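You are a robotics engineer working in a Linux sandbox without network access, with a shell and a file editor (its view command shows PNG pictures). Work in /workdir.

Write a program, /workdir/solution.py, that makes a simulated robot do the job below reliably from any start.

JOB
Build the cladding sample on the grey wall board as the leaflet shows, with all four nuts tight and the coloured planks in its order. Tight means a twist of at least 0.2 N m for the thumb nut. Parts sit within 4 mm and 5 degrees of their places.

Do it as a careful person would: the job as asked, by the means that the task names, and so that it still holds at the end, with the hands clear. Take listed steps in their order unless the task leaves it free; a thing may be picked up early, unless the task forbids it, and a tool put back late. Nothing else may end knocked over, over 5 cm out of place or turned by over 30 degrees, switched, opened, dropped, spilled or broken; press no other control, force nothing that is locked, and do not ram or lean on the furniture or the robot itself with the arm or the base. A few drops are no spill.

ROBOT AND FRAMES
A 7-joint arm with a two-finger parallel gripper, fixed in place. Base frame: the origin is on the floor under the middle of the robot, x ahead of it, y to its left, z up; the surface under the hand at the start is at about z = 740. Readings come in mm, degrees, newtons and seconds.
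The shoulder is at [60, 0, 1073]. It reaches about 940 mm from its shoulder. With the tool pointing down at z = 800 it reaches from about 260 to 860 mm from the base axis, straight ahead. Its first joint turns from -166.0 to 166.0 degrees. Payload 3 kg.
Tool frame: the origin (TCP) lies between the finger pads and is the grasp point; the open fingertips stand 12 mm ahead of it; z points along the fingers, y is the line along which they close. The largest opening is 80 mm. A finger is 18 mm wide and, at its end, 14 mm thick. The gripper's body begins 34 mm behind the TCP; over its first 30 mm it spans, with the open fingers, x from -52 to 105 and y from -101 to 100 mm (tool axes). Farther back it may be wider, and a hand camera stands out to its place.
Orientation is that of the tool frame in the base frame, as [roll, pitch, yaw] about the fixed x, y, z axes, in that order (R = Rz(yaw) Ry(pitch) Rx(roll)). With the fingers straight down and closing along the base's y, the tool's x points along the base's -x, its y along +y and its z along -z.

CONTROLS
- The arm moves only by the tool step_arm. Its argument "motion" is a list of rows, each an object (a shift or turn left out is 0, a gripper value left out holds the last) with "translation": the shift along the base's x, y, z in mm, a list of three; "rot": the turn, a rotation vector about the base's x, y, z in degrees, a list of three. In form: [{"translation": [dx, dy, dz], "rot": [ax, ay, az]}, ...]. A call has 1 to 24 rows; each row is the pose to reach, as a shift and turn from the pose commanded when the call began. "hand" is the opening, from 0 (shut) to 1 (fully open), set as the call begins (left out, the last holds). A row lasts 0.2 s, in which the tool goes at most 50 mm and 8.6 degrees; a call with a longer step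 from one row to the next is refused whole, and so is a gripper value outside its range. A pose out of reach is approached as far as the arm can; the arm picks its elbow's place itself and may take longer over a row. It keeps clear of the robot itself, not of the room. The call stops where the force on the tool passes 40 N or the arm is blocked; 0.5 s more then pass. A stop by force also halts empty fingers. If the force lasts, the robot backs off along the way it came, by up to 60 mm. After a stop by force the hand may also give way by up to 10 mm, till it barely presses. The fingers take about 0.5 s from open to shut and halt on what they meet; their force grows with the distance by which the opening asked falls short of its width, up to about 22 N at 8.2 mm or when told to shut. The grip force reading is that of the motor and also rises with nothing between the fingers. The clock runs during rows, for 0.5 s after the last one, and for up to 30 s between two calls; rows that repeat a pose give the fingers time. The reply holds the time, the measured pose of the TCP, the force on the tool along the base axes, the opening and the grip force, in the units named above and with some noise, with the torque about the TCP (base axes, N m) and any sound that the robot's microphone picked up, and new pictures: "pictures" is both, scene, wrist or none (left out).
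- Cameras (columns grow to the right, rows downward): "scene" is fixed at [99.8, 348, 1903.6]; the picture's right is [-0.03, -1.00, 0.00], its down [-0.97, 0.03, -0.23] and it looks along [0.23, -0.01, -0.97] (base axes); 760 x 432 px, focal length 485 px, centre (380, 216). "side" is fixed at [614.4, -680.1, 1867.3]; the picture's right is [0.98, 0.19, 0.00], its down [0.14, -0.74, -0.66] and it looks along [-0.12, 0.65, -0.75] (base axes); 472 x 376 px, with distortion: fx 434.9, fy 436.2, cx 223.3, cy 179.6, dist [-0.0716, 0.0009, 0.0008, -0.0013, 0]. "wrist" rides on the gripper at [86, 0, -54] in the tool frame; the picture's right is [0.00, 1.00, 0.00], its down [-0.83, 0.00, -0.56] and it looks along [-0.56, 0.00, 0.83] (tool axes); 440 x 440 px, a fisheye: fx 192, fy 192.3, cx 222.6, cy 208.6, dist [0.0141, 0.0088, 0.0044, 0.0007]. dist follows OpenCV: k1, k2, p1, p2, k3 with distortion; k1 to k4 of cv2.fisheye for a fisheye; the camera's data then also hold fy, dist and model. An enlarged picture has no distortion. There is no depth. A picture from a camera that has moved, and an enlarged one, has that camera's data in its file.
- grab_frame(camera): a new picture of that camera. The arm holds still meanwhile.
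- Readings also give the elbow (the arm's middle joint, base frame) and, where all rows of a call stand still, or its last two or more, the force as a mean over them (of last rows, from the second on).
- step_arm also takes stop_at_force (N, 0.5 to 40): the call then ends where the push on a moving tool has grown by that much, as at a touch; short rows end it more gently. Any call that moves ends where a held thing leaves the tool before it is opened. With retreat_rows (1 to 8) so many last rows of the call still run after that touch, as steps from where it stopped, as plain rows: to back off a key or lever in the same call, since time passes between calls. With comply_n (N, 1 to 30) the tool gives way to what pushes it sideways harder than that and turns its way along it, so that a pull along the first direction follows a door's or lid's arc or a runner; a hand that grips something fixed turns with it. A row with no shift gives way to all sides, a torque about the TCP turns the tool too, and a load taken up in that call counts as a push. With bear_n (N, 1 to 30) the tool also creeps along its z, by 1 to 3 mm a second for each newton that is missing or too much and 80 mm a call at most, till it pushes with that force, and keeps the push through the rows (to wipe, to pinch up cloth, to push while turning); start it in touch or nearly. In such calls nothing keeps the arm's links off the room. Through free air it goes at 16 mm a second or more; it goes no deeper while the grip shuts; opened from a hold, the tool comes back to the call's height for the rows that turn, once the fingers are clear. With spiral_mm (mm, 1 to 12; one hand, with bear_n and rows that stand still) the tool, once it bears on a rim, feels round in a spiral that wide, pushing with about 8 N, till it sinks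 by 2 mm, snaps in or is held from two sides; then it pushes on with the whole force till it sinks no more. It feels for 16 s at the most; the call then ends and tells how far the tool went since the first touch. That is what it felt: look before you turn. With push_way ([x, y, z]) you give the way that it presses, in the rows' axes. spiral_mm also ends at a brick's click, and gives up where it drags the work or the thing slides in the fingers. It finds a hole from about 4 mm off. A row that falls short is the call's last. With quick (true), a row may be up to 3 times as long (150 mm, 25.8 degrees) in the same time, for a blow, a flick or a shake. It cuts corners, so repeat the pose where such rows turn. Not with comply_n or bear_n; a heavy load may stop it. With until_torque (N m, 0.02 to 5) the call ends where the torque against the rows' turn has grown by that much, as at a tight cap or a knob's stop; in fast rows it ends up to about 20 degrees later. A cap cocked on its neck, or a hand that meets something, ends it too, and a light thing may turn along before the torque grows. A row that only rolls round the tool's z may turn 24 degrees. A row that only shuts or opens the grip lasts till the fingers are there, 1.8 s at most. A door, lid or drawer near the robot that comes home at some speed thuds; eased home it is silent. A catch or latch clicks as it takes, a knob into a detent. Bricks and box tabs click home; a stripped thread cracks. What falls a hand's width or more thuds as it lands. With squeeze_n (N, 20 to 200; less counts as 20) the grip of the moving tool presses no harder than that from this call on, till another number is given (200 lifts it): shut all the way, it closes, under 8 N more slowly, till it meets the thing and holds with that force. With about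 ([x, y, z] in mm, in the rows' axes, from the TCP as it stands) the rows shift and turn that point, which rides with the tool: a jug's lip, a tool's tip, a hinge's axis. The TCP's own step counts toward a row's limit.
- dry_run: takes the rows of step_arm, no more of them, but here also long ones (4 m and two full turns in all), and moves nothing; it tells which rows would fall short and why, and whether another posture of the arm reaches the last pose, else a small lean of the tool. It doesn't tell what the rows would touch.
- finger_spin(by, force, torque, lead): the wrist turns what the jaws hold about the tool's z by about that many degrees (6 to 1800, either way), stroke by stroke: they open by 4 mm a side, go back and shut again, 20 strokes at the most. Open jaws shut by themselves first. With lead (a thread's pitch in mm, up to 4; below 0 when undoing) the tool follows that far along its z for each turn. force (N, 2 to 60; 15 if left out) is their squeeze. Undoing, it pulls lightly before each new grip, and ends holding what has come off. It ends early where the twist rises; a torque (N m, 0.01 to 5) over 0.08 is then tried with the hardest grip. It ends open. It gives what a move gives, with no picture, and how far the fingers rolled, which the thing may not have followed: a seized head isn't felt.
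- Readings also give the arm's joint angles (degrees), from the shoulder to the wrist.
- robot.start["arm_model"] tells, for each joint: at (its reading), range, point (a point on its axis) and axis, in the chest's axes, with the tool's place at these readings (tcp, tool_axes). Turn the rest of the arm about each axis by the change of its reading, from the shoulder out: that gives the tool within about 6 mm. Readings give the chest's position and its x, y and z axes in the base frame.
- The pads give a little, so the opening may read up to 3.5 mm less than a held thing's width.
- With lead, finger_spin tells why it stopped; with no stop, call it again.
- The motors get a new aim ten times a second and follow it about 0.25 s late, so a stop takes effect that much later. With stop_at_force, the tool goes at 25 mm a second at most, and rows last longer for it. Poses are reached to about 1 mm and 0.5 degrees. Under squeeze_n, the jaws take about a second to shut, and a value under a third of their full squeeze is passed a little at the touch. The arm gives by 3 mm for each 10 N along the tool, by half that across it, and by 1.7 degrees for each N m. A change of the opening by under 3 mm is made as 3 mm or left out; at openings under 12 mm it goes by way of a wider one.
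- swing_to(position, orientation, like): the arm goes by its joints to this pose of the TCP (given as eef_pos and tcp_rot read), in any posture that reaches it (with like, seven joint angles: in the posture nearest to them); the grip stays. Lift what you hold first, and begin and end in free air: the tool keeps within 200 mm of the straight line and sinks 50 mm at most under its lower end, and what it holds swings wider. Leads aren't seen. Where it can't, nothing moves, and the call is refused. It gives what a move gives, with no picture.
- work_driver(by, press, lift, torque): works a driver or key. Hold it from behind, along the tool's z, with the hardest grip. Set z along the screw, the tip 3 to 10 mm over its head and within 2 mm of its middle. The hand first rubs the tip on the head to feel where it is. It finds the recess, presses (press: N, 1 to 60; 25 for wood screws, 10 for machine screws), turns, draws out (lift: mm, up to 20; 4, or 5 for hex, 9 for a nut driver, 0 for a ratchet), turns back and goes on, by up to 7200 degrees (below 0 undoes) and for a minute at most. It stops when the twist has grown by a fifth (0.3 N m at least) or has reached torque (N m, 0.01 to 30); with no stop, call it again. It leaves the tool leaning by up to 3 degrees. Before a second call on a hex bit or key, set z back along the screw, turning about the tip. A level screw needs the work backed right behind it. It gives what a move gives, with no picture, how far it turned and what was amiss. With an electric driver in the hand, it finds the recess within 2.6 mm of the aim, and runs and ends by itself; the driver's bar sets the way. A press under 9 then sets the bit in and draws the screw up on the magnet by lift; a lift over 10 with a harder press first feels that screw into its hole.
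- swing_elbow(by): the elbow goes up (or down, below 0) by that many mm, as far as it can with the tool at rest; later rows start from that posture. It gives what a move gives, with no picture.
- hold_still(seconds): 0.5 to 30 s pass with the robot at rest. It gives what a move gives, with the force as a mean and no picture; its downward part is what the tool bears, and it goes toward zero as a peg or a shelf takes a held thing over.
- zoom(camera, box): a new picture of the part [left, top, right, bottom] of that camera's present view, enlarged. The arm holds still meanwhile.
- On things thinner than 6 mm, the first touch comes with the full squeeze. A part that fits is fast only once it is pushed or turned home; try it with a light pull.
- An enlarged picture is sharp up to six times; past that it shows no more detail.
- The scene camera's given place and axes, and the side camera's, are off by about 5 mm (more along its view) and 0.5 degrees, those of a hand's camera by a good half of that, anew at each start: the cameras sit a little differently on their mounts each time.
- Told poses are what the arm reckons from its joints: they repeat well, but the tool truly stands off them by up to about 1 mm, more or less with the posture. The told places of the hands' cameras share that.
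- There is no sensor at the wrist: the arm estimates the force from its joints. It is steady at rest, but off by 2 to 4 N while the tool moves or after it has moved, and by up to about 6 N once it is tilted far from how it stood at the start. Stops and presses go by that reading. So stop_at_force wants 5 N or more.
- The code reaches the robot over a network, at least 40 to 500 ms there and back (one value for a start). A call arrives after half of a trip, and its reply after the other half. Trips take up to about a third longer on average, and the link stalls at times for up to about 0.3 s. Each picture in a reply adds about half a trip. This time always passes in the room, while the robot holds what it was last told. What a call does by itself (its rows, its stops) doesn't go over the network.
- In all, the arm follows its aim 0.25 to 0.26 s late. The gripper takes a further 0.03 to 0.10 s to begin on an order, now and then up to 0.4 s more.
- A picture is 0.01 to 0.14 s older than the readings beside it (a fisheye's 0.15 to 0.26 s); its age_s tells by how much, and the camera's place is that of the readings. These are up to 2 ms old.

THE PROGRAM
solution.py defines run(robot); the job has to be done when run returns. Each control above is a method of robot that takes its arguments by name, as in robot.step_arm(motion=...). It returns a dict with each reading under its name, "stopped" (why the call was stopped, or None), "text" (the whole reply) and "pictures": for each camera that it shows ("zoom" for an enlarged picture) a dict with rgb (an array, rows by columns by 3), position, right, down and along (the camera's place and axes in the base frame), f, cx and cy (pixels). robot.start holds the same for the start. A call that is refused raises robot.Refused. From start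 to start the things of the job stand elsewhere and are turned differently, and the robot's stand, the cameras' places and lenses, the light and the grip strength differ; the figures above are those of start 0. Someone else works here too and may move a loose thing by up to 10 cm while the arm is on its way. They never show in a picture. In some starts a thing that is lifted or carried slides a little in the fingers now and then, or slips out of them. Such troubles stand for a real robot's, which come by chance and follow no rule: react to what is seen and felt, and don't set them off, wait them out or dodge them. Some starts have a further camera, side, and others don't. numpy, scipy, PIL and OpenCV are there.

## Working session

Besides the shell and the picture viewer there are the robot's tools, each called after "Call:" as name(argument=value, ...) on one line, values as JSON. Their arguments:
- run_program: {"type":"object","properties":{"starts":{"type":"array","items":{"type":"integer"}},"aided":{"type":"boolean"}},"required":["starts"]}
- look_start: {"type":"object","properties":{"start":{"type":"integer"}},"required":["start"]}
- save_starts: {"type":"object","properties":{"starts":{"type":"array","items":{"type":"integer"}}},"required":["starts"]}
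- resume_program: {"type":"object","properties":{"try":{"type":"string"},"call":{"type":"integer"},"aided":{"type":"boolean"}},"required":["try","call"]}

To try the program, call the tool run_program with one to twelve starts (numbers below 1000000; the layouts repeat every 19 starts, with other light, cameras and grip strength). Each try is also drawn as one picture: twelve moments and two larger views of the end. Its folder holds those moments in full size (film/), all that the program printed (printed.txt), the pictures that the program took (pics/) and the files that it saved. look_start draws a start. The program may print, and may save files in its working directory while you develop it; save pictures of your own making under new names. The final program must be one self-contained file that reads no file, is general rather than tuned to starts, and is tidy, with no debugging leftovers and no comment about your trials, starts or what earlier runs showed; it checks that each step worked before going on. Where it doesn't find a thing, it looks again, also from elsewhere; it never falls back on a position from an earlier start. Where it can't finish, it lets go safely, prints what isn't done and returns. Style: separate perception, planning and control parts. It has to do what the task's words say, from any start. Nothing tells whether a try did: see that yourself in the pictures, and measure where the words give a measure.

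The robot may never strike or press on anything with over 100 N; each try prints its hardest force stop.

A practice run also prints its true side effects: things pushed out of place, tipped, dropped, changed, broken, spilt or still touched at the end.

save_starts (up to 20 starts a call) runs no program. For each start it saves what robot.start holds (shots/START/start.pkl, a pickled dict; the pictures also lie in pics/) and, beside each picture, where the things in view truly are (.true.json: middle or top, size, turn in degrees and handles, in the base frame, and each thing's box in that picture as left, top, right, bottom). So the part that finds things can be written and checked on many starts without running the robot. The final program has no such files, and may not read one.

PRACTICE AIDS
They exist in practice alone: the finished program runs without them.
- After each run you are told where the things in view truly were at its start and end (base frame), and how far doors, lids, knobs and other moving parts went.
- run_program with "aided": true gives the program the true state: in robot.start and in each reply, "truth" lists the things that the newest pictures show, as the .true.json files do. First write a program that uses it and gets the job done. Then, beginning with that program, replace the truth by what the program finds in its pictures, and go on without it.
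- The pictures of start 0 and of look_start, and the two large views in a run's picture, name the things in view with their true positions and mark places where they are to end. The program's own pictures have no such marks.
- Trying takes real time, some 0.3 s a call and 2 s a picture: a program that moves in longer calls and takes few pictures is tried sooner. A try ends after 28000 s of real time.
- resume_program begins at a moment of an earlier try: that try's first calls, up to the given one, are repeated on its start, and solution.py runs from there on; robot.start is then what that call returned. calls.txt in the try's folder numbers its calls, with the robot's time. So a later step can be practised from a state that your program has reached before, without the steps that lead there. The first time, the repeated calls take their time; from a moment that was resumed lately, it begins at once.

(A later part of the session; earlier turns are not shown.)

```bash
cd /workdir && cat src/35_moves.py src/36_rescue.py src/38_seats.py
```

```text
# ======================================================================================
# Planning: how to take hold of a part, and where to take it
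# ======================================================================================

TILTS = {0: 0.0, 12: 0.6, -12: 0.9, 24: 2.0, -23: 2.4, 33: 3.0, -32: 3.6, 42: 4.5}
PRESS_TILTS = (0, 12, 22, 30, 37)
TIGHTEST = 1.5
NUT_OPENING = 32.0

# A grip's tool pose is in the base frame, and the held part's pose in the tool frame. The play is
# the room beside each open finger; the hand comes in from where it stands back by the stand-off.
Grip = namedtuple('Grip', 'tool held width play cost standoff', defaults=[25.0 * UP])
# A move takes a part to a target pose: a seat on the board, or (seat None) a spot on the table.
Move = namedtuple('Move', 'part grip target seat cost')
# A drag bears on a part with the shut fingers, in the grip's tool pose, and slides it along.
Drag = namedtuple('Drag', 'part grip slide cost')


def grips_on(part):
    """Grips on an upright part, none reaching below it, regardless of its neighbours."""
    floor = transform(part.pose, part.kind.shape.corners)[:, 2].min()
    tips = block_corners(finger_blocks(0.0)[0])
    grips = []
    for point, closing, width, cost in part.kind.pinches:
        line = part.pose[:3, :3] @ direction(closing)
        for side, tilt in itertools.product((-90.0, 90.0), TILTS):
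            tool = tool_pose(transform(part.pose, point), bearing(line) + side, tilt) @ shift(z=-5.0)
            tool = raised(tool, max(0.0, floor + 2.0 - transform(tool, tips)[:, 2].min()))
            grips.append(Grip(tool, inverse(tool) @ part.pose, width, None, cost + TILTS[tilt]))
    return within_reach(grips)


def within_reach(grips):
    loads = strain([grip.tool for grip in grips]) if grips else []
    return [grip._replace(cost=grip.cost + 2.0 * load ** 2)
            for grip, load in zip(grips, loads) if load <= 1.0]


def pin_pinch(bracket, tool):
    """The tool, turned as it is, with its fingertips astride the bracket's pin."""
    tool = moved_to(tool, transform(bracket, BRACKET_PIN) + 5.0 * UP) @ shift(z=-8.0)
    lowest = transform(tool, block_corners(finger_blocks(0.0)[0]))[:, 2].min()
    return raised(tool, transform(bracket, BRACKET_PIN)[2] + 2.0 - lowest)


def way_down(tool, standoff=25.0 * UP):
    return [shift(*offset) @ tool for offset in (
        0.0 * standoff, 0.5 * standoff, standoff, standoff + 22.0 * UP, standoff + 45.0 * UP)]


def room_for(tool, width, obstacles, widest=6.0, standoff=25.0 * UP):
    """The best play for the open fingers at this pose, and what its tightness costs."""
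    gap = Hand(width + 2 * widest).gap(way_down(tool, standoff), obstacles)
    play = float(np.clip((widest + gap) / 2, TIGHTEST, widest))
    if play < widest:
        narrower = Hand(width + 2 * play).gap(way_down(tool, standoff), obstacles)
        play, gap = (play, narrower) if narrower > gap + 0.1 else (widest, gap)
    room = min(gap, play)
    return play, (0.4 * max(0.0, 4.5 - room) ** 2 if room >= TIGHTEST else np.inf)


def free_grips(part, obstacles):
    """The grips for which the part's surroundings leave room, the best first."""
    grips, itself = [], Boxes([part.solid])
    for grip in grips_on(part):
        play, cost = room_for(grip.tool, grip.width, obstacles)
        if cost < np.inf and Boxes([(grip.tool, HAND_BODY)]).gap(itself) > 2.0:
            grips.append(grip._replace(play=play, cost=grip.cost + cost))
    return sorted(grips, key=lambda grip: grip.cost)


def turns_of(kind, pose):
    return [pose @ turn('z', 360.0 * i / kind.turns) for i in range(kind.turns)]


def travel_cost(start, goal):
    return (distance(start, goal) + 2.0 * abs(twist_of(start) - twist_of(goal))) / 600.0


def plan_direct(bench, part, seats, obstacles, tool_now=None):
    """The best move that takes the part to one of the seats in one grip, or None."""
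    options = []
    for grip, seat in itertools.product(free_grips(part, obstacles), seats):
        for target in turns_of(part.kind, bench.board @ seat):
            tool = target @ inverse(grip.held)
            if part.kind is not NUTS or tool[2, 2] < -0.999:
                cost = grip.cost + 0.5 * abs(twist_of(tool)) / 180.0
                cost += 0.0 if tool_now is None else travel_cost(tool_now, grip.tool)
                options.append((Move(part, grip, target, seat, cost), tool))
    loads = strain([tool for _, tool in options]) if options else []
    ranked = sorted(((move.cost + 3.0 * load ** 2, move, tool)
                     for (move, tool), load in zip(options, loads) if load <= 0.9), key=lambda o: o[0])
    best = Move(part, None, None, None, np.inf)
    for cost, move, tool in ranked:
        if cost >= best.cost:
            break
        cost += room_for(tool, move.grip.width, obstacles, 4.5)[1]
        best = move._replace(cost=cost) if cost < best.cost else best
    return best if best.grip else None


def spots_for(bench, part, grips, obstacles, lie=None, margin=24.0, good=lambda target: True):
    """The best move that sets the part down on a good spot with a free margin round it, or None.
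    The lie is the part's pose over the spot, but for a turn; it is upright if left out."""
    table, grips = bench.table, grips[:6]
    lie = turn('z', bearing(part.pose[:3, 0])) if lie is None else lie
    points = transform(table.pose, grid(table.half.max(), 30.0))
    radii = np.linalg.norm((points - SHOULDER)[:, :2], axis=1)
    points = points[table.holds(points, 45.0) & (radii > 330.0) & (radii < 770.0)]
    yaws = np.arange(-180.0, 180.0, 20.0)
    targets = np.array([flat(*point, yaw) @ lie for point in points for yaw in yaws])
    efforts = np.linalg.norm(points - part.pose[:3, 3], axis=1)[:, None] / 150.0 + np.abs(yaws) / 120.0
    tools = np.array([targets @ inverse(grip.held) for grip in grips])
    loads = strain(tools).reshape(len(tools), -1) if grips else np.zeros((0, len(targets)))
    costs = efforts.ravel() + 3.0 * loads ** 2 + np.array([grip.cost for grip in grips])[:, None]
    costs[loads > 0.9] = np.inf
    refused, tests = set(), 0
    for index in np.argsort(costs, axis=None)[:4000]:
        which, spot = np.unravel_index(index, costs.shape)
        if costs[which, spot] == np.inf or tests > 40:
            break
        if spot in refused:
            continue
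        grip, target = grips[which], targets[spot]
        if not _is_free(table, part.kind.shape, target, obstacles, margin):
            refused.add(spot)
        elif room_for(tools[which, spot], grip.width, obstacles, 4.5)[1] < 1.0:
            tests += 1
            if good(target):
                return Move(part, grip, target, None, costs[which, spot])
            refused.add(spot)
    return None


def _is_free(table, shape, pose, obstacles, margin):
    level = flat(*pose[:2, 3], TABLE_Z, bearing(pose[:3, np.argmin(np.abs(pose[2, :2]))]))
    corners = transform(inverse(level) @ pose, shape.corners)
    low, high = corners.min(0), corners.max(0)
    space = (low[0] - margin, high[0] + margin, low[1] - margin, high[1] + margin, 5.0, high[2] + 30.0)
    return (table.holds(transform(pose, shape.corners), margin).all()
            and Boxes([(level, [space])]).gap(obstacles) > 0.0)


def plan_regrip(bench, part, seats):
    """A move to a spot on the table from where the part can go straight to a seat."""
    obstacles = bench.obstacles(without=[part])

    def good(target):
        move = plan_direct(bench, Part(part.kind, target), seats, obstacles)
        return move is not None and move.cost < 5.0

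    return spots_for(bench, part, free_grips(part, obstacles), obstacles, good=good)


def presses_on(part, obstacles):
    """Poses, as grips of no width, in which the shut fingertips bear on the part; the best first.
    Each comes with the point that it bears on."""
    tips = np.vstack([block_corners(block) for block in finger_blocks(0.0)[[0, 4]]])
    away, options = bearing(part.middle - SHOULDER), []
    for tilt, aside, roll in itertools.product(PRESS_TILTS, (0, -25, 25), range(0, 360, 30)):
        axes = turn('z', away + aside) @ turn('y', 180.0 - tilt) @ turn('z', roll - aside)
        corners = transform(axes, tips)
        lowest = corners[corners[:, 2] < corners[:, 2].min() + 1.0].mean(0)
        for point in transform(part.pose, np.reshape(part.kind.presses, (-1, 3))):
            cost = tilt / 30.0 + abs(axes[2, 1]) * 3.0 + np.linalg.norm(point - part.middle) / 60.0
            options.append((Grip(moved_to(axes, point - lowest), None, 0.0, 0.0, cost), point))
    loads = strain([press.tool for press, _ in options]) if options else []
    options = [(press._replace(cost=press.cost + 3.0 * load ** 2), point)
               for (press, point), load in zip(options, loads) if load <= 1.0]
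    hand, itself = Hand(0.0), Boxes([part.solid])
    clear = ((press, point) for press, point in sorted(options, key=lambda option: option[0].cost)
             if hand.gap(way_down(raised(press.tool, 5.0)), itself) > 4.0
             and hand.gap(way_down(press.tool), obstacles) > 5.0)
    return list(itertools.islice(clear, 25))


def along(pose, slide):
    return [shift(*part * slide) @ pose for part in np.linspace(0.0, 1.0, 9)]


def stays_upright(part, point, slide):
    """Whether the part slides rather than tips over when it is dragged by this point."""
    centre = point + (point[2] - TABLE_Z) * (0.7 * unit(slide) - UP) + 3.0 * UP
    return blocks_hold(part.kind.shape.hull - (-3, 3, -3, 3, 0, 0),
                       transform(inverse(part.pose), [centre]))[0]


def plan_drag(bench, part, obstacles):
    """The best drag that takes the part to where it can be gripped, or None."""
    presses, shape = presses_on(part, obstacles), part.kind.shape
    needed = min(Boxes([(raised(part.pose, 5.0), shape.hull)]).gap(obstacles), 8.0) - 0.5
    best = Drag(part, None, None, np.inf)
    for length, heading in itertools.product((35, 60, 90, 125, 170), range(0, 360, 15)) if presses else ():
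        slide = length * direction(heading)
        swept = [(raised(pose, 5.0), shape.hull) for pose in along(part.pose, slide)]
        moved = Part(part.kind, shift(*slide) @ part.pose)
        effort = length / 70.0
        if (effort >= best.cost or Boxes(swept).gap(obstacles) < needed
                or not bench.table.holds(transform(moved.pose, shape.corners), 10.0).all()):
            continue
        grips = free_grips(moved, obstacles)
        for press, point in presses if grips else ():
            cost, tools = effort + grips[0].cost + press.cost, along(press.tool, slide)
            if cost >= best.cost:
                break
            if (stays_upright(part, point, slide) and strain(tools).max() <= 1.0
                    and Hand(0.0).gap(tools + way_down(tools[-1]), obstacles) > 5.0):
                best = Drag(part, press, slide, cost)
    return best if best.grip else None


def spaces_wanted(bench, part):
    """The spaces that the ways of getting at the part would take up if it had no neighbours."""
    fixed = bench.obstacles(without=bench.loose)
    for grip in free_grips(part, fixed)[:8]:
        yield Hand(grip.width + 2 * grip.play).boxes(way_down(grip.tool))
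    drag = plan_drag(bench, part, fixed)
    if drag:
        tools = along(drag.grip.tool, drag.slide)
        held = Part(part.kind, inverse(tools[0]) @ part.pose)
        yield Hand(FULL_OPENING, held).boxes(way_down(tools[0]) + tools + way_down(tools[-1]))


def plan_clearing(bench, part):
    """A move that takes away a neighbour which keeps the hand from the part."""
    for space in spaces_wanted(bench, part):
        for other in bench.loose:
            if other is part or not other.stands or space.gap(Boxes([other.solid])) > 8.0:
                continue
            obstacles = bench.obstacles(without=[other])
            move = spots_for(bench, other, free_grips(other, obstacles), obstacles,
                             good=lambda target: space.gap(Boxes([(target, other.kind.shape.hull)])) > 12.0)
            move = move or plan_drag(bench, other, obstacles)
            if move:
                return move
    return None


def plan_move(bench, kind, seats, tool_now):
    """The next move or drag toward getting a part of this kind onto one of the seats, or None."""
    rescues = (plan_rescue(bench, part, seats if part.kind is kind else []) for part in bench.fallen())
    rescue = next(filter(None, rescues), None)
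    if rescue:
        return rescue
    parts = sorted((part for part in bench.of_kind(kind) if part.stands),
                   key=lambda part: np.linalg.norm(part.middle - bench.hub))
    around = {part: bench.obstacles(without=[part]) for part in parts}
    direct = [plan_direct(bench, part, seats, around[part], tool_now) for part in parts]
    best = min(filter(None, direct), key=lambda move: move.cost, default=None)
    if best and best.cost < 7.0:
        return best
    regrips = (plan_regrip(bench, part, seats) for part in parts)
    drags = (plan_drag(bench, part, around[part]) for part in parts)
    clearings = (plan_clearing(bench, part) for part in parts)
    return next(filter(None, itertools.chain(regrips, [best], drags, clearings)), None)


def plan_strokes(axis, obstacles):
    """The yaws, from first to last, between which the hand can best turn a nut clockwise."""
    yaws = bearing(axis - SHOULDER) + np.arange(160.0, -71.0, -10.0)
    tools = [tool_pose(axis, yaw) for yaw in yaws]
    free = [load <= 0.9 and Hand(NUT_OPENING).gap([tool], obstacles) > 2.0
            for tool, load in zip(tools, strain(tools))]
    runs, count = ndimage.label(free)
    if not count:
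        return None
    longest = yaws[runs == 1 + np.argmax(np.bincount(runs)[1:])]
    spare = max(0.0, longest[0] - longest[-1] - 180.0) / 2
    return longest[0] - spare, longest[-1] + spare


# ======================================================================================
# Planning: setting a fallen part back on its feet
# ======================================================================================

WAYS_UP = sphere(3000)
HOLD_TILTS = (0, 12, -12, 24, -22, 33, -30, 41)
LAYING_TILTS = (0, 15, -15, 28, -26, 38, -33, 46, -40, 54)
LAYING_ROLLS = (0, 15, -15, 30, -30, 45, -45, 55, -55)
HIGHEST_RELEASE = 55.0


def holds_on(part):
    """Grips on a part that lies any way. The fingers may close a little askew, and so turn it."""
    floor = transform(part.pose, part.kind.shape.skin)[:, 2].min()
    grips = []
    for (point, line, width), side in itertools.product(part.kind.holds, (-1.0, 1.0)):
        point, line = transform(part.pose, point), side * part.pose[:3, :3] @ line
        slope = np.degrees(np.arcsin(np.clip(line[2], -1.0, 1.0)))
        rolls = [roll for roll in {slope, 0.0, slope - 12.0, slope + 12.0, slope - 22.0, slope + 22.0}
                 if abs(roll - slope) < 23.0 and abs(roll) < 33.0]
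        for roll, tilt in itertools.product(rolls, HOLD_TILTS):
            tool = flat(*point, bearing(line) - 90.0) @ turn('x', roll) @ turn('y', 180.0 + tilt) @ shift(z=-5.0)
            slant = 12.0 * np.sin(np.radians(abs(roll - slope)))
            tips = np.vstack([block_corners(block) for block in finger_blocks(width + 2 * slant + 8.0)[[0, 4]]])
            tool = raised(tool, max(0.0, floor + 2.0 - transform(tool, tips)[:, 2].min()))
            aside, _, depth = transform(inverse(tool), point)
            if depth < FINGER_TIP - 0.5 and abs(aside) < 8.0:
                turned = about(point, turn_between(line, tool[:3, 1])) @ part.pose
                held = inverse(tool) @ turned
                held[1, 3] -= transform(inverse(tool), point)[1]
                cost = (abs(tilt) / 14.0 + abs(roll) / 20.0 + abs(roll - slope) / 8.0 + (depth - 5.0) / 5.0
                        + np.linalg.norm(point - transform(part.pose, part.kind.shape.mass_centre)) / 35.0)
                grips.append(Grip(tool, held, width, slant, cost, -28.0 * tool[:3, 2]))
    return within_reach(grips)


def free_holds(part, obstacles):
    """The holds for which the part itself and its surroundings leave room, the best first."""
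    grips, blocks = [], part.kind.shape.blocks
    for grip in holds_on(part):
        if Boxes([(np.eye(4), finger_blocks(grip.width + 2.0))]).gap(Boxes([(grip.held, blocks)])) < 0.5:
            continue
        play, cost = room_for(grip.tool, grip.width + 2 * grip.play, obstacles, 5.0, grip.standoff)
        hand = Hand(grip.width + 2 * (grip.play + play))
        if (cost < np.inf and hand.opening <= FULL_OPENING
                and hand.gap(way_down(grip.tool, grip.standoff), Boxes([(part.pose, blocks)])) > 1.0):
            grips.append(grip._replace(play=grip.play + play, cost=grip.cost + cost))
    return sorted(grips, key=lambda grip: grip.cost)


@functools.cache
def toppling(kind):
    """For each of the ways up in which a part may be let go on the table: how far from upright
    it may at worst come to rest, and how far it topples on the way."""
    ups, arms = WAYS_UP, kind.shape.mass_centre - kind.shape.skin
    for _ in range(300):
        arm = arms[(ups @ arms.T).argmax(1)]
        ups = unit(ups - np.radians(0.7) * _across(arm, ups))
    leans = np.degrees(np.arccos(np.clip(np.abs(ups[:, 2]) if kind.two_faced else ups[:, 2], -1, 1)))
    near = WAYS_UP @ WAYS_UP.T > np.cos(np.radians(6.0))
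    return (near * leans).max(1), np.degrees(np.arccos(np.clip(_dot(ups, WAYS_UP)[:, 0], -1, 1)))


def ways_to_lay(kind, grip):
    """The cheapest poses over a spot in which to let go of a part in this grip, with their costs.
    A part that cannot be set upright at once is left to topple toward it."""
    heading = turn('z', tool_yaw(grip.tool))
    tools = [heading @ turn('x', roll) @ turn('y', 180.0 + tilt)
             for roll, tilt in itertools.product(LAYING_ROLLS, LAYING_TILTS)]
    tools.append(turn_between((grip.tool @ grip.held)[:3, 2], UP) @ moved_to(grip.tool, 0.0))
    tools = np.array(tools)
    poses = tools @ grip.held
    hand = np.vstack([block_corners(block) for block in Hand(grip.width + 9.0).blocks])
    lowest = (poses[:, 2, :3] @ kind.shape.skin.T).min(1) + poses[:, 2, 3]
    drops = np.maximum(0.0, lowest + 2.0 - (tools[:, 2, :3] @ hand.T).min(1))
    leans, falls = (values[(poses[:, 2, :3] @ WAYS_UP.T).argmax(1)] for values in toppling(kind))
    costs = leans / 5.0 + falls / 15.0 + drops / 5.0 + 4.0 * (1.0 + tools[:, 2, 2]) + 3.0 * np.abs(tools[:, 2, 1])
    costs[(drops > HIGHEST_RELEASE) | (tools[:, 2, 2] > -0.45)] = np.inf
    return [(costs[i], shift(*-transform(poses[i], kind.shape.middle)[:2], drops[i] - lowest[i]) @ poses[i])
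            for i in np.argsort(costs)[:4] if costs[i] < np.inf]


def plan_rescue(bench, part, seats):
    """The next move for a fallen part, or None: to a seat if it is upright, or else to the table."""
    obstacles = bench.obstacles(without=[part])
    if part.is_upright:
        move = (plan_direct(bench, part, seats, obstacles)
                or spots_for(bench, part, free_grips(part, obstacles), obstacles))
        if move:
            return move
    options = [(grip.cost + cost, grip, lie) for grip in free_holds(part, obstacles)
               for cost, lie in ways_to_lay(part.kind, grip)]
    options.sort(key=lambda option: option[0])
    for _, grip, lie in options[:12] + options[12::max(1, len(options) // 20)]:
        move = spots_for(bench, part, [grip], obstacles, lie, 24.0 if lie[2, 2] > 0.99 else 40.0)
        if move:
            return move
    return None


# ======================================================================================
# Planning: where the parts belong
# ======================================================================================

NUT_SEAT_Z = 14.0


def _spanning(first, second, height):
    """The pose midway between two points, with its x running from the first to the second."""
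    return flat(*((first + second) / 2)[:2], height, bearing(second - first))


def _fitted_points(bench, kind, point):
    return [transform(part.pose, point) for part in bench.fitted if part.kind is kind]


def all_seats(bench, kind, order):
    """The seats for a kind of part in the board's frame, true to the parts that carry it."""
    if kind is PADS:
        return [flat(i * STUD_X, j * 89.0, 0.0, 90.0 - j * 90.0) for i, j in CORNERS]
    if kind is BRACKETS:
        return [flat(i * STUD_X, j * 75.5, 10.0, 90.0 - j * 90.0) for i, j in CORNERS]
    if kind is NUTS:
        return [shift(i * STUD_X, j * STUD_Y, STUD_HEIGHT) for i, j in CORNERS]
    if kind is SLABS:
        return [np.eye(4)]
    if kind is RAILS:
        pins = sorted(_fitted_points(bench, BRACKETS, BRACKET_PIN), key=lambda pin: pin[0])
        return [_spanning(*(pin for pin in pins if side * pin[1] > 0), 50.0) for side in (-1, 1)]
    rails = sorted(_fitted_points(bench, RAILS, (0.0, 0.0, 0.0)), key=lambda middle: middle[1])
    return [shift(x=PLANK_PLACES[order.index(kind)]) @ _spanning(*rails, 60.0)]


def open_seats(bench, kind, order):
    return [seat for seat in all_seats(bench, kind, order)
            if not any(part.kind is kind and distance(part.pose, seat) < 25.0 for part in bench.fitted)]
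```

```bash
cd /workdir && cat dev/spy.py dev/off.py dev/use.sh dev/all.sh dev/build.py dev/rs.py dev/ff.py dev/lib.py
```

```text
"""dev wrapper: logs calls, fits and states"""
import lib, traceback
from lib import *
class Rob:
    def __init__(s,r,n=0): s.r=r; s.n=n; s.start=r.start; s.Refused=r.Refused; s.t=r.start['time']
    def __getattr__(s,name):
        f=getattr(s.r,name)
        def g(**k):
            s.n+=1; rep=f(**k); s.t=rep.get('time',s.t)
            if name not in('zoom','grab_frame'):
                o={a:(round(b,2) if isinstance(b,float) else b) for a,b in k.items() if a!='motion'}
                log(' .%d %s %d %s p%s w%.1f g%.0f F%s T%.2f q%s %s %s'%(s.n,'' if name=='step_arm' else name,len(k.get('motion',[])),o or '',rep['eef_pos'],rep['gripper_width'],rep['gripper_force'],rep['contact_force'],rep['torque'][2],[round(q) for q in rep['joint angles']],rep['stopped'] and rep['stopped'][:70] or '',rep.get('sound') or ''),f='calls.log')
            return rep
        return g
R=[None]
def log(m,f=None):
    for n in (['calls.log'] if f else ['calls.log','events.log']): open(n,'a').write(('' if f else '[%d %.0fs] '%(R[0].n,R[0].t))+m+'\n')
def f2(v): return ' '.join('%.1f'%x for x in v)
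def wrapf(obj,name,after):
    old=getattr(obj,name)
    def new(*a,**k):
        t0=time.process_time(); r=old(*a,**k); after(r,time.process_time()-t0,*a,**k); return r
    setattr(obj,name,new)
def tilt(t): return np.degrees(np.arccos(-t[2,2]))*np.sign(t[2,0])
last={}
def keep(tag,view,items):
    import copy
    n='v%04d_%s'%(R[0].n,tag); cv2.imwrite(n+'.jpg',overlay(view,items,sc=1,text=n)[:,:,::-1],[1,92])
    v=copy.copy(view); v._responses={}; v.__dict__.pop('levels',None); pickle.dump((v,[(getattr(i[0],'members',None) and 'G' or [k.name for k in KIT+[WALL_BOARD] if k.shape is i[0]][0],i[1]) for i in items]),open(n+'.pkl','wb'))
def state(job):
    b=job.scout.bench; a=job.arm; P=lambda p:p and (p.kind.name,p.pose,p.match,p.detail)
    return dict(table=(b.table.pose,b.table.half,b.table.walls),board=b.board,leaflet=b.leaflet,loose=[P(p) for p in b.loose],fitted=[P(p) for p in b.fitted],order=[k.name for k in job.order],arm=(None,a.mount,a.offset,a.aim,P(a.held)))
NAMES={k.name:k for k in KIT}
def bench_of(D):
    P=lambda t:Part(NAMES[t[0]],*t[1:])
    return Bench(Table(*D['table']),D['board'],D['leaflet'],[P(t) for t in D['loose']],[P(t) for t in D['fitted']])
def restore(job,D):
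    a=job.arm; old,a.mount,a.offset,a.aim,h=D['arm']
    if old is not None: a.aim=a.aim@inverse(a.offset); a.offset=np.eye(4)
    a.pose=a.pose@a.offset; a.held=h and Part(NAMES[h[0]],*h[1:])
    job.bench=job.scout.bench=bench_of(D); job.order=[NAMES[n] for n in D['order']]; job.handler=Handler(job.scout)
def install():
    def m(r,dt,b,kind,*a):
        if r is None: log('plan none'); return
        log('plan %s %s c%.1f tilt%.0f tw%.0f s%.2f w%.0f p%.1f at %s %s cpu%.1f'%(r.part.kind.name,'DRAG' if isinstance(r,Drag) else 'table' if r.seat is None else 'seat',r.cost,tilt(r.grip.tool),twist_of(r.grip.tool),strain([r.grip.tool])[0],r.grip.width,r.grip.play,f2(xyzw(r.part.pose)),f2(r.slide) if isinstance(r,Drag) else f2(xyzw(r.target)),dt))
    wrapf(lib,'plan_move',m)
    def h(r,dt,view,held,*_):
        log('inhand %s d[%s] sup%.2f n%d cpu%.1f'%(held.kind.name,f2(six(shift(*-held.middle)@r.pose@inverse(held.pose)@shift(*held.middle))),r.support,r.count,dt)); keep('hand',view,[(held.kind.shape,view.tool@r.pose)])
    wrapf(lib,'locate_in_hand',h)
    def fp(r,dt,views,shape,pose,*a,**k): last['fit']=r; last['pose']=pose; last['view']=views[0]; last['shape']=shape
    wrapf(lib,'fit_pose',fp)
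    def rf(r,dt,view,kind,pose,*a):
        if sys._getframe(2).f_code.co_name=='inspect': log('close %s d[%s] sup%.2f n%d'%(kind.name,f2(xyzw(inverse(pose)@r.pose)),r.support,r.count)); keep('close',view,[(kind.shape,r.pose)])
    wrapf(lib,'refine',rf)
    def sb(r,dt,s,view,screens):
        f=last['fit']; log('board d[%s] sup%.2f n%d cpu%.1f'%(f2(xyzw(inverse(last['pose'])@f.pose)),f.support,f.count,dt))
        if f.support<.55: keep('board',view,[(last['shape'],f.pose)])
    wrapf(Scout,'sight_board',sb)
    def mb(r,dt,s,parts,*a):
        log('onboard '+'; '.join('%s d[%s] z%.1f sup%.2f n%d'%(p.kind.name,f2(six(inverse(p.pose)@f.pose)),f.pose[2,3],f.support,f.count) for p,f in zip(parts,r))); keep('on',last['view'],[(last['shape'],last['fit'].pose)])
    wrapf(Scout,'measure_on_board',mb)
    def ti(r,dt,b,view): log('take_in cpu%.1f missing %s'%(dt,[k.name for k in b.missing()])); keep('all',view,[(p.kind.shape,p.pose) for p in b.loose])
    wrapf(Bench,'take_in',ti)
    def fe(r,dt,a,target,*_): log('feel %s off[%s] w%.1f'%(r,f2((a.pose-target)[:3,3]),a.width))
    wrapf(Arm,'feel',fe)
    def lr(r,dt,s,point):
        for i,(a,b) in enumerate(r): keep('round%da'%i,a,[]); keep('round%db'%i,b,[])
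        log('round at %s'%f2(point))
    wrapf(Scout,'look_round',lr)
    old=Job._advance
    def adv(job,kind):
        pickle.dump(state(job),open('s%04d.pkl'%R[0].n,'wb')); log('ADVANCE '+kind.name); return old(job,kind)
    Job._advance=adv
    old2=Job._recover
    def rec(job,s):
        pickle.dump(state(job),open('s%04d.pkl'%R[0].n,'wb')); log('SETBACK '+str(s)+(' at '+f2(six(s.part.pose)) if isinstance(s,Mislaid) else '')); return old2(job,s)
    Job._recover=rec
def main(robot,resume=None):
    install(); n=0
    if resume and robot.start['time']>1: n=int(resume[-8:-4])
    r=R[0]=Rob(robot,n); t0=time.time()
    try:
        if n: job=Job(r); restore(job,pickle.load(open(resume,'rb'))); job.build()
        else: lib.run(r)
    except Exception as e:
        log(traceback.format_exc()); print('EXC',repr(e)[:200])
    print('calls',r.n,'real %.0f cpu %.0f'%(time.time()-t0,time.process_time()))
from sv import *
import glob
NAMES={k.name:k for k in KIT}
def kind_of(n):
    return {'thermal pad':PADS,'wall bracket':BRACKETS,'insulation slab':SLABS,'carrier rail':RAILS}.get(n) or NAMES.get(n)
def bench_for(i):
    D=pickle.load(open(sorted(glob.glob(f'/workdir/runs/01[78]_start{i+19}/survey.pkl'))[-1],'rb'))
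    return Bench(Table(*D['table']),D['board'],D['leaflet'],[Part(NAMES[n],p,m,d) for n,p,m,d in D['loose']])
def seats_for(kind,b):
    if kind is PADS: S=[flat(i*90,j*89,0,0 if j>0 else 180) for i,j in CORNERS]
    elif kind is BRACKETS: S=[flat(i*90,j*75.5,10,0 if j>0 else 180) for i,j in CORNERS]
    elif kind is NUTS: S=[flat(i*90,j*98,24,0) for i,j in CORNERS]
    elif kind is SLABS: S=[np.eye(4)]
    elif kind is RAILS: S=[shift(0,j*45,50) for j in (1,-1)]
    else: S=[flat(PLANK_PLACES[PLANKS.index(kind)],0,60,90)]
    return [s for s in S if not any(p.kind is kind and distance(p.pose,s)<20 for p in b.fitted)]
def tilt(t): return round(np.degrees(np.arcsin(t[2,0])))
def sim(i):
    b=bench_for(i); tool=tool_pose((*b.hub[:2],950),45); out=[]; T0=time.time()
    for kind in [PADS,BRACKETS,NUTS,SLABS,RAILS,*PLANKS]:
        n=0
        while b.of_kind(kind) and n<10:
            n+=1; t0=time.time(); m=plan_move(b,kind,seats_for(kind,b),tool); dt=time.time()-t0
            if m is None:
                out.append('NO-%s(r%s)'%(kind.name,[int(np.linalg.norm((p.middle-SHOULDER)[:2])) for p in b.of_kind(kind)])); b.loose=[p for p in b.loose if p.kind is not kind]; break
            ob=b.obstacles(); hand=Hand(m.grip.width+2*m.grip.play); hov=clear_above(m.grip.tool,hand,ob,70)
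            r1=plan_route(tool,hov,hand,ob,b.hub)
            if isinstance(m,Drag):
                m.part.pose=shift(*m.slide)@m.part.pose; tool=raised(shift(*m.slide)@m.grip.tool,70)
                out.append('DRAG-%s:%.1f/t%.0f/tw%.0f/s%.2f/L%.0f%s(%.0fs)'%(m.part.kind.name[:3],m.cost,np.degrees(np.arccos(-m.grip.tool[2,2])),twist_of(m.grip.tool),strain([m.grip.tool])[0],np.linalg.norm(m.slide),' R1!' if r1 is None else '',dt)); continue
            b.loose.remove(m.part); ob=b.obstacles(); held=Part(m.part.kind,inverse(m.grip.tool)@m.part.pose); hand=Hand(m.grip.width,held)
            goal=m.target@inverse(held.pose); a=clear_above(m.grip.tool,hand,ob,40); g=clear_above(goal,hand,ob,50)
            r2=plan_route(a,g,hand,ob,b.hub); tool=raised(goal,70)
            if m.seat is None: b.loose.append(Part(m.part.kind,m.target))
            else: b.fitted.append(Part(kind,shift(z=-10*(kind is NUTS))@inverse(b.board)@m.target))
            if m.cost>3.5 or m.seat is None or r1 is None or r2 is None or dt>2:
                out.append('%s%s:%.1f/t%d/p%.1f%s%s%s'%('>' if m.seat is None else '',m.part.kind.name[:3]+'PIN'*(m.grip.width==6),m.cost,tilt(m.grip.tool),m.grip.play,' R1!' if r1 is None else '',' R2!' if r2 is None else '','(%.0fs)'%dt if dt>2 else ''))
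    print(i,'%.0fs'%(time.time()-T0),' '.join(out),flush=True)
if __name__=='__main__':
    for i in (map(int,sys.argv[1:]) if sys.argv[1:] else range(19)): sim(i)
#!/bin/bash
# use.sh [runs/NNN_startX/s####.pkl]  -> dev wrapper as solution.py
if [ -n "$1" ]; then r=",resume='/workdir/$1'"; fi
printf "import sys; sys.path.insert(0,'/workdir/dev')\nimport spy\ndef run(robot): spy.main(robot$r)\n" > /workdir/solution.py
cd /workdir; python3 dev/off.py 0 1 2 3 4 5 6 7 8 9 > /tmp/o1 2>&1 & python3 dev/off.py 10 11 12 13 14 15 16 17 18 > /tmp/o2 2>&1; wait; cat /tmp/o1 /tmp/o2
import glob,re,sys
t=''.join(open(f).read() for f in sorted(glob.glob('/workdir/src/*.py')))
t=re.sub(r'\n{4,}','\n\n\n',t)
open('/workdir/solution.py','w').write(t)
print(len(t.splitlines()),'lines; longest',max(len(l) for l in t.splitlines()))
import spy
from lib import *
def tl(t): return 'incl%.0f roll%.0f tilt%.0f tw%.0f s%.2f'%(np.degrees(np.arccos(-t[2,2])),np.degrees(np.arcsin(t[2,1])),np.degrees(np.arcsin(t[2,0])),twist_of(t),strain([t])[0])
def rest(kind,up):
    arms=kind.shape.mass_centre-kind.shape.skin
    for st in np.r_[np.full(300,.7),np.geomspace(.7,.02,40)]:
        a=arms[(arms@up).argmax()]; up=unit(up-np.radians(st)*unit(a-(a@up)*up))
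    return up
def lay(kind,pose):
    up=rest(kind,pose[2,:3]); m=transform(pose,kind.shape.middle)
    p=about(m,turn_between(pose[:3,:3]@up,UP))@pose
    return plainest(kind,raised(p,TABLE_Z-transform(p,kind.shape.skin)[:,2].min()))
if __name__=='__main__':
  for name,sn,Rs in (('thumb nut',235,[turn('x',180),turn('x',90)]),('bracket',130,[turn('y',90),turn('x',-148),turn('x',57)]),('rail',130,[turn('x',90),turn('x',180)]),('slab',130,[turn('x',90)]),('red plank',130,[turn('x',90),turn('x',180)]),('pad',47,[turn('y',90)])):
    import glob
    f=min(glob.glob('runs/031_start48/s*.pkl'),key=lambda f:abs(int(f[-8:-4])-sn))
    for Rr in Rs:
        b=spy.bench_of(pickle.load(open(f,'rb'))); k=spy.NAMES[name]; p=min(b.of_kind(k),key=lambda p:np.linalg.norm(p.middle-b.hub))
        p.pose=lay(k,p.pose@about(k.shape.middle,Rr)); print(name,'up',p.pose[2,:3],'at',p.middle)
        for i in range(4):
            if p.stands: break
            t=time.process_time(); m=plan_rescue(b,p,[])
            if not m: print('   NONE'); break
            p.pose=lay(k,m.target)
            print('   pick',tl(m.grip.tool),'w%d'%m.grip.width,'| lay',tl(m.target@inverse(m.grip.held)),'drop%.0f'%(transform(m.target,k.shape.skin)[:,2].min()-740),'up',m.target[2,:3],'->',p.pose[2,:3],'cpu%.1f'%(time.process_time()-t))
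import lib,spy,glob,re
from lib import *
def case(run,n,kind,sn,centre):
    pairs=[(pickle.load(open(f'{run}/v{n:04d}_round{i}a.pkl','rb'))[0],pickle.load(open(f'{run}/v{n:04d}_round{i}b.pkl','rb'))[0]) for i in range(4)]
    b=spy.bench_of(pickle.load(open(f'{run}/s{sn:04d}.pkl','rb'))); k=spy.NAMES[kind]
    known=[(b.board,BOARD),(b.leaflet,LEAFLET)]+[(b.board@p.pose,p.kind.shape) for p in b.fitted]+[(p.pose,p.kind.shape) for p in b.loose]
    t=time.process_time(); f=find_fallen(pairs,b.table,k,centre,k.shape.radius+100,known); cloud,cl,fits=lib.DEBUG
    print(run[5:],n,kind,'cpu%.1f'%(time.process_time()-t),'climb',np.round([c[0] for c in cl[:4]]),'sup',np.round([x.match for x in fits],2),'mid',spy.f2(transform(f.pose,k.shape.middle)),'up',f.pose[2,:3])
    top=cv2.resize(cloud.values.max((0,3))[::-1,::-1],pairs[0][1].rgb.shape[:2])
    ims=[overlay(pairs[i][1],[(k.shape,f.pose)],sc=1) for i in (0,2)]+[np.dstack([top]*3)]
    return [cv2.resize(i,(220,220),interpolation=cv2.INTER_AREA) for i in ims]
def cases(run):
    for l in open(run+'/events.log'):
        m=re.match(r'\[(\d+) .*SETBACK the (.*) (slipped|does not lie)',l)
        if m: sn,kind=int(m[1]),m[2]
        m=re.match(r'\[(\d+) .*round at (.*)',l)
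        if m: yield run,int(m[1]),kind,sn,np.array(m[2].split(),float)
if __name__=='__main__':
    ims=sum((case(*c) for r in sys.argv[1:] for c in cases(r)),[]); sheet('/workdir/pics/a.png',ims,6)
"""dev: loads src/*.py into this namespace"""
import glob as _g, pickle, sys, os, time
for _f in sorted(_g.glob('/workdir/src/*.py')):
    exec(compile(open(_f).read(), _f, 'exec'))
np.set_printoptions(precision=2, suppress=True, linewidth=200)
def overlay(view, items, sc=2, text=None):
    im = cv2.resize(view.rgb, None, fx=sc, fy=sc, interpolation=cv2.INTER_CUBIC)
    for it in items:
        shape, pose = it[:2]; col = it[2] if len(it) > 2 else (255, 0, 0)
        pts, _ = visible_edges(view, shape, pose)
        for q in view.project(transform(pose, pts)):
            cv2.circle(im, tuple(np.round(((q + .5) * sc - .5) * 16).astype(int).tolist()), 10, col, -1, cv2.LINE_AA, 4)
    if text: cv2.putText(im, text, (4, 14), 0, .5, (255, 255, 0), 1)
    return im
def save(name, im): cv2.imwrite(name, im[:, :, ::-1])
def sheet(name, ims, cols):
    h = max(i.shape[0] for i in ims); w = max(i.shape[1] for i in ims); rows = -(-len(ims) // cols)
    M = np.zeros((rows * h, cols * w, 3), np.uint8)
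    for k, i in enumerate(ims): M[k // cols * h:k // cols * h + i.shape[0], k % cols * w:k % cols * w + i.shape[1]] = i
    save(name, M)
def xyzw(p): return np.r_[p[:3, 3], bearing(p[:3, 0])]
def six(p): return np.r_[p[:3, 3], Rotation.from_matrix(p[:3, :3]).as_rotvec(degrees=True)]
COL={'grey':(150,150,150),'blue':(60,90,220),'brass':(220,170,40),'yellow':(230,220,80),'white':(255,255,255),'green':(40,170,80),'red':(220,50,50),'black':(30,30,30)}
def plan_picture(b,extra=(),sc=.5,text=''):
    F=b.table.pose; im=np.full((int(800*sc),int(1250*sc),3),60,np.uint8)
    def px(p): q=transform(inverse(F),p); return np.round(np.c_[625+q[...,0],400-q[...,1]]*sc).astype(np.int32)
    def poly(pose,blocks,col,fill=True):
        for k in blocks:
            h=cv2.convexHull(px(transform(pose,block_corners(k))))
            cv2.fillPoly(im,[h],col) if fill else cv2.polylines(im,[h],True,col,1)
    poly(F,[(-b.table.half[0],b.table.half[0],-b.table.half[1],b.table.half[1],0,0)],(120,80,60))
    poly(b.board,BOARD.hull,(110,110,110)); poly(b.leaflet,LEAFLET.blocks,(200,200,180))
    for r in (790,870): cv2.circle(im,tuple(px(SHOULDER[None])[0].tolist()),int(r*sc),(0,255,255),1)
    for p in b.fitted: poly(b.board@p.pose,p.kind.shape.hull,COL[p.kind.paint]); poly(b.board@p.pose,p.kind.shape.hull,(0,0,0),False)
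    for p in b.loose: poly(p.pose,p.kind.shape.hull,COL[p.kind.paint]); poly(p.pose,p.kind.shape.hull,(0,0,0),False)
    for pose,blocks,col in extra: poly(pose,blocks,col,False)
    cv2.putText(im,text,(4,16),0,.6,(255,255,0),1)
    return im
```

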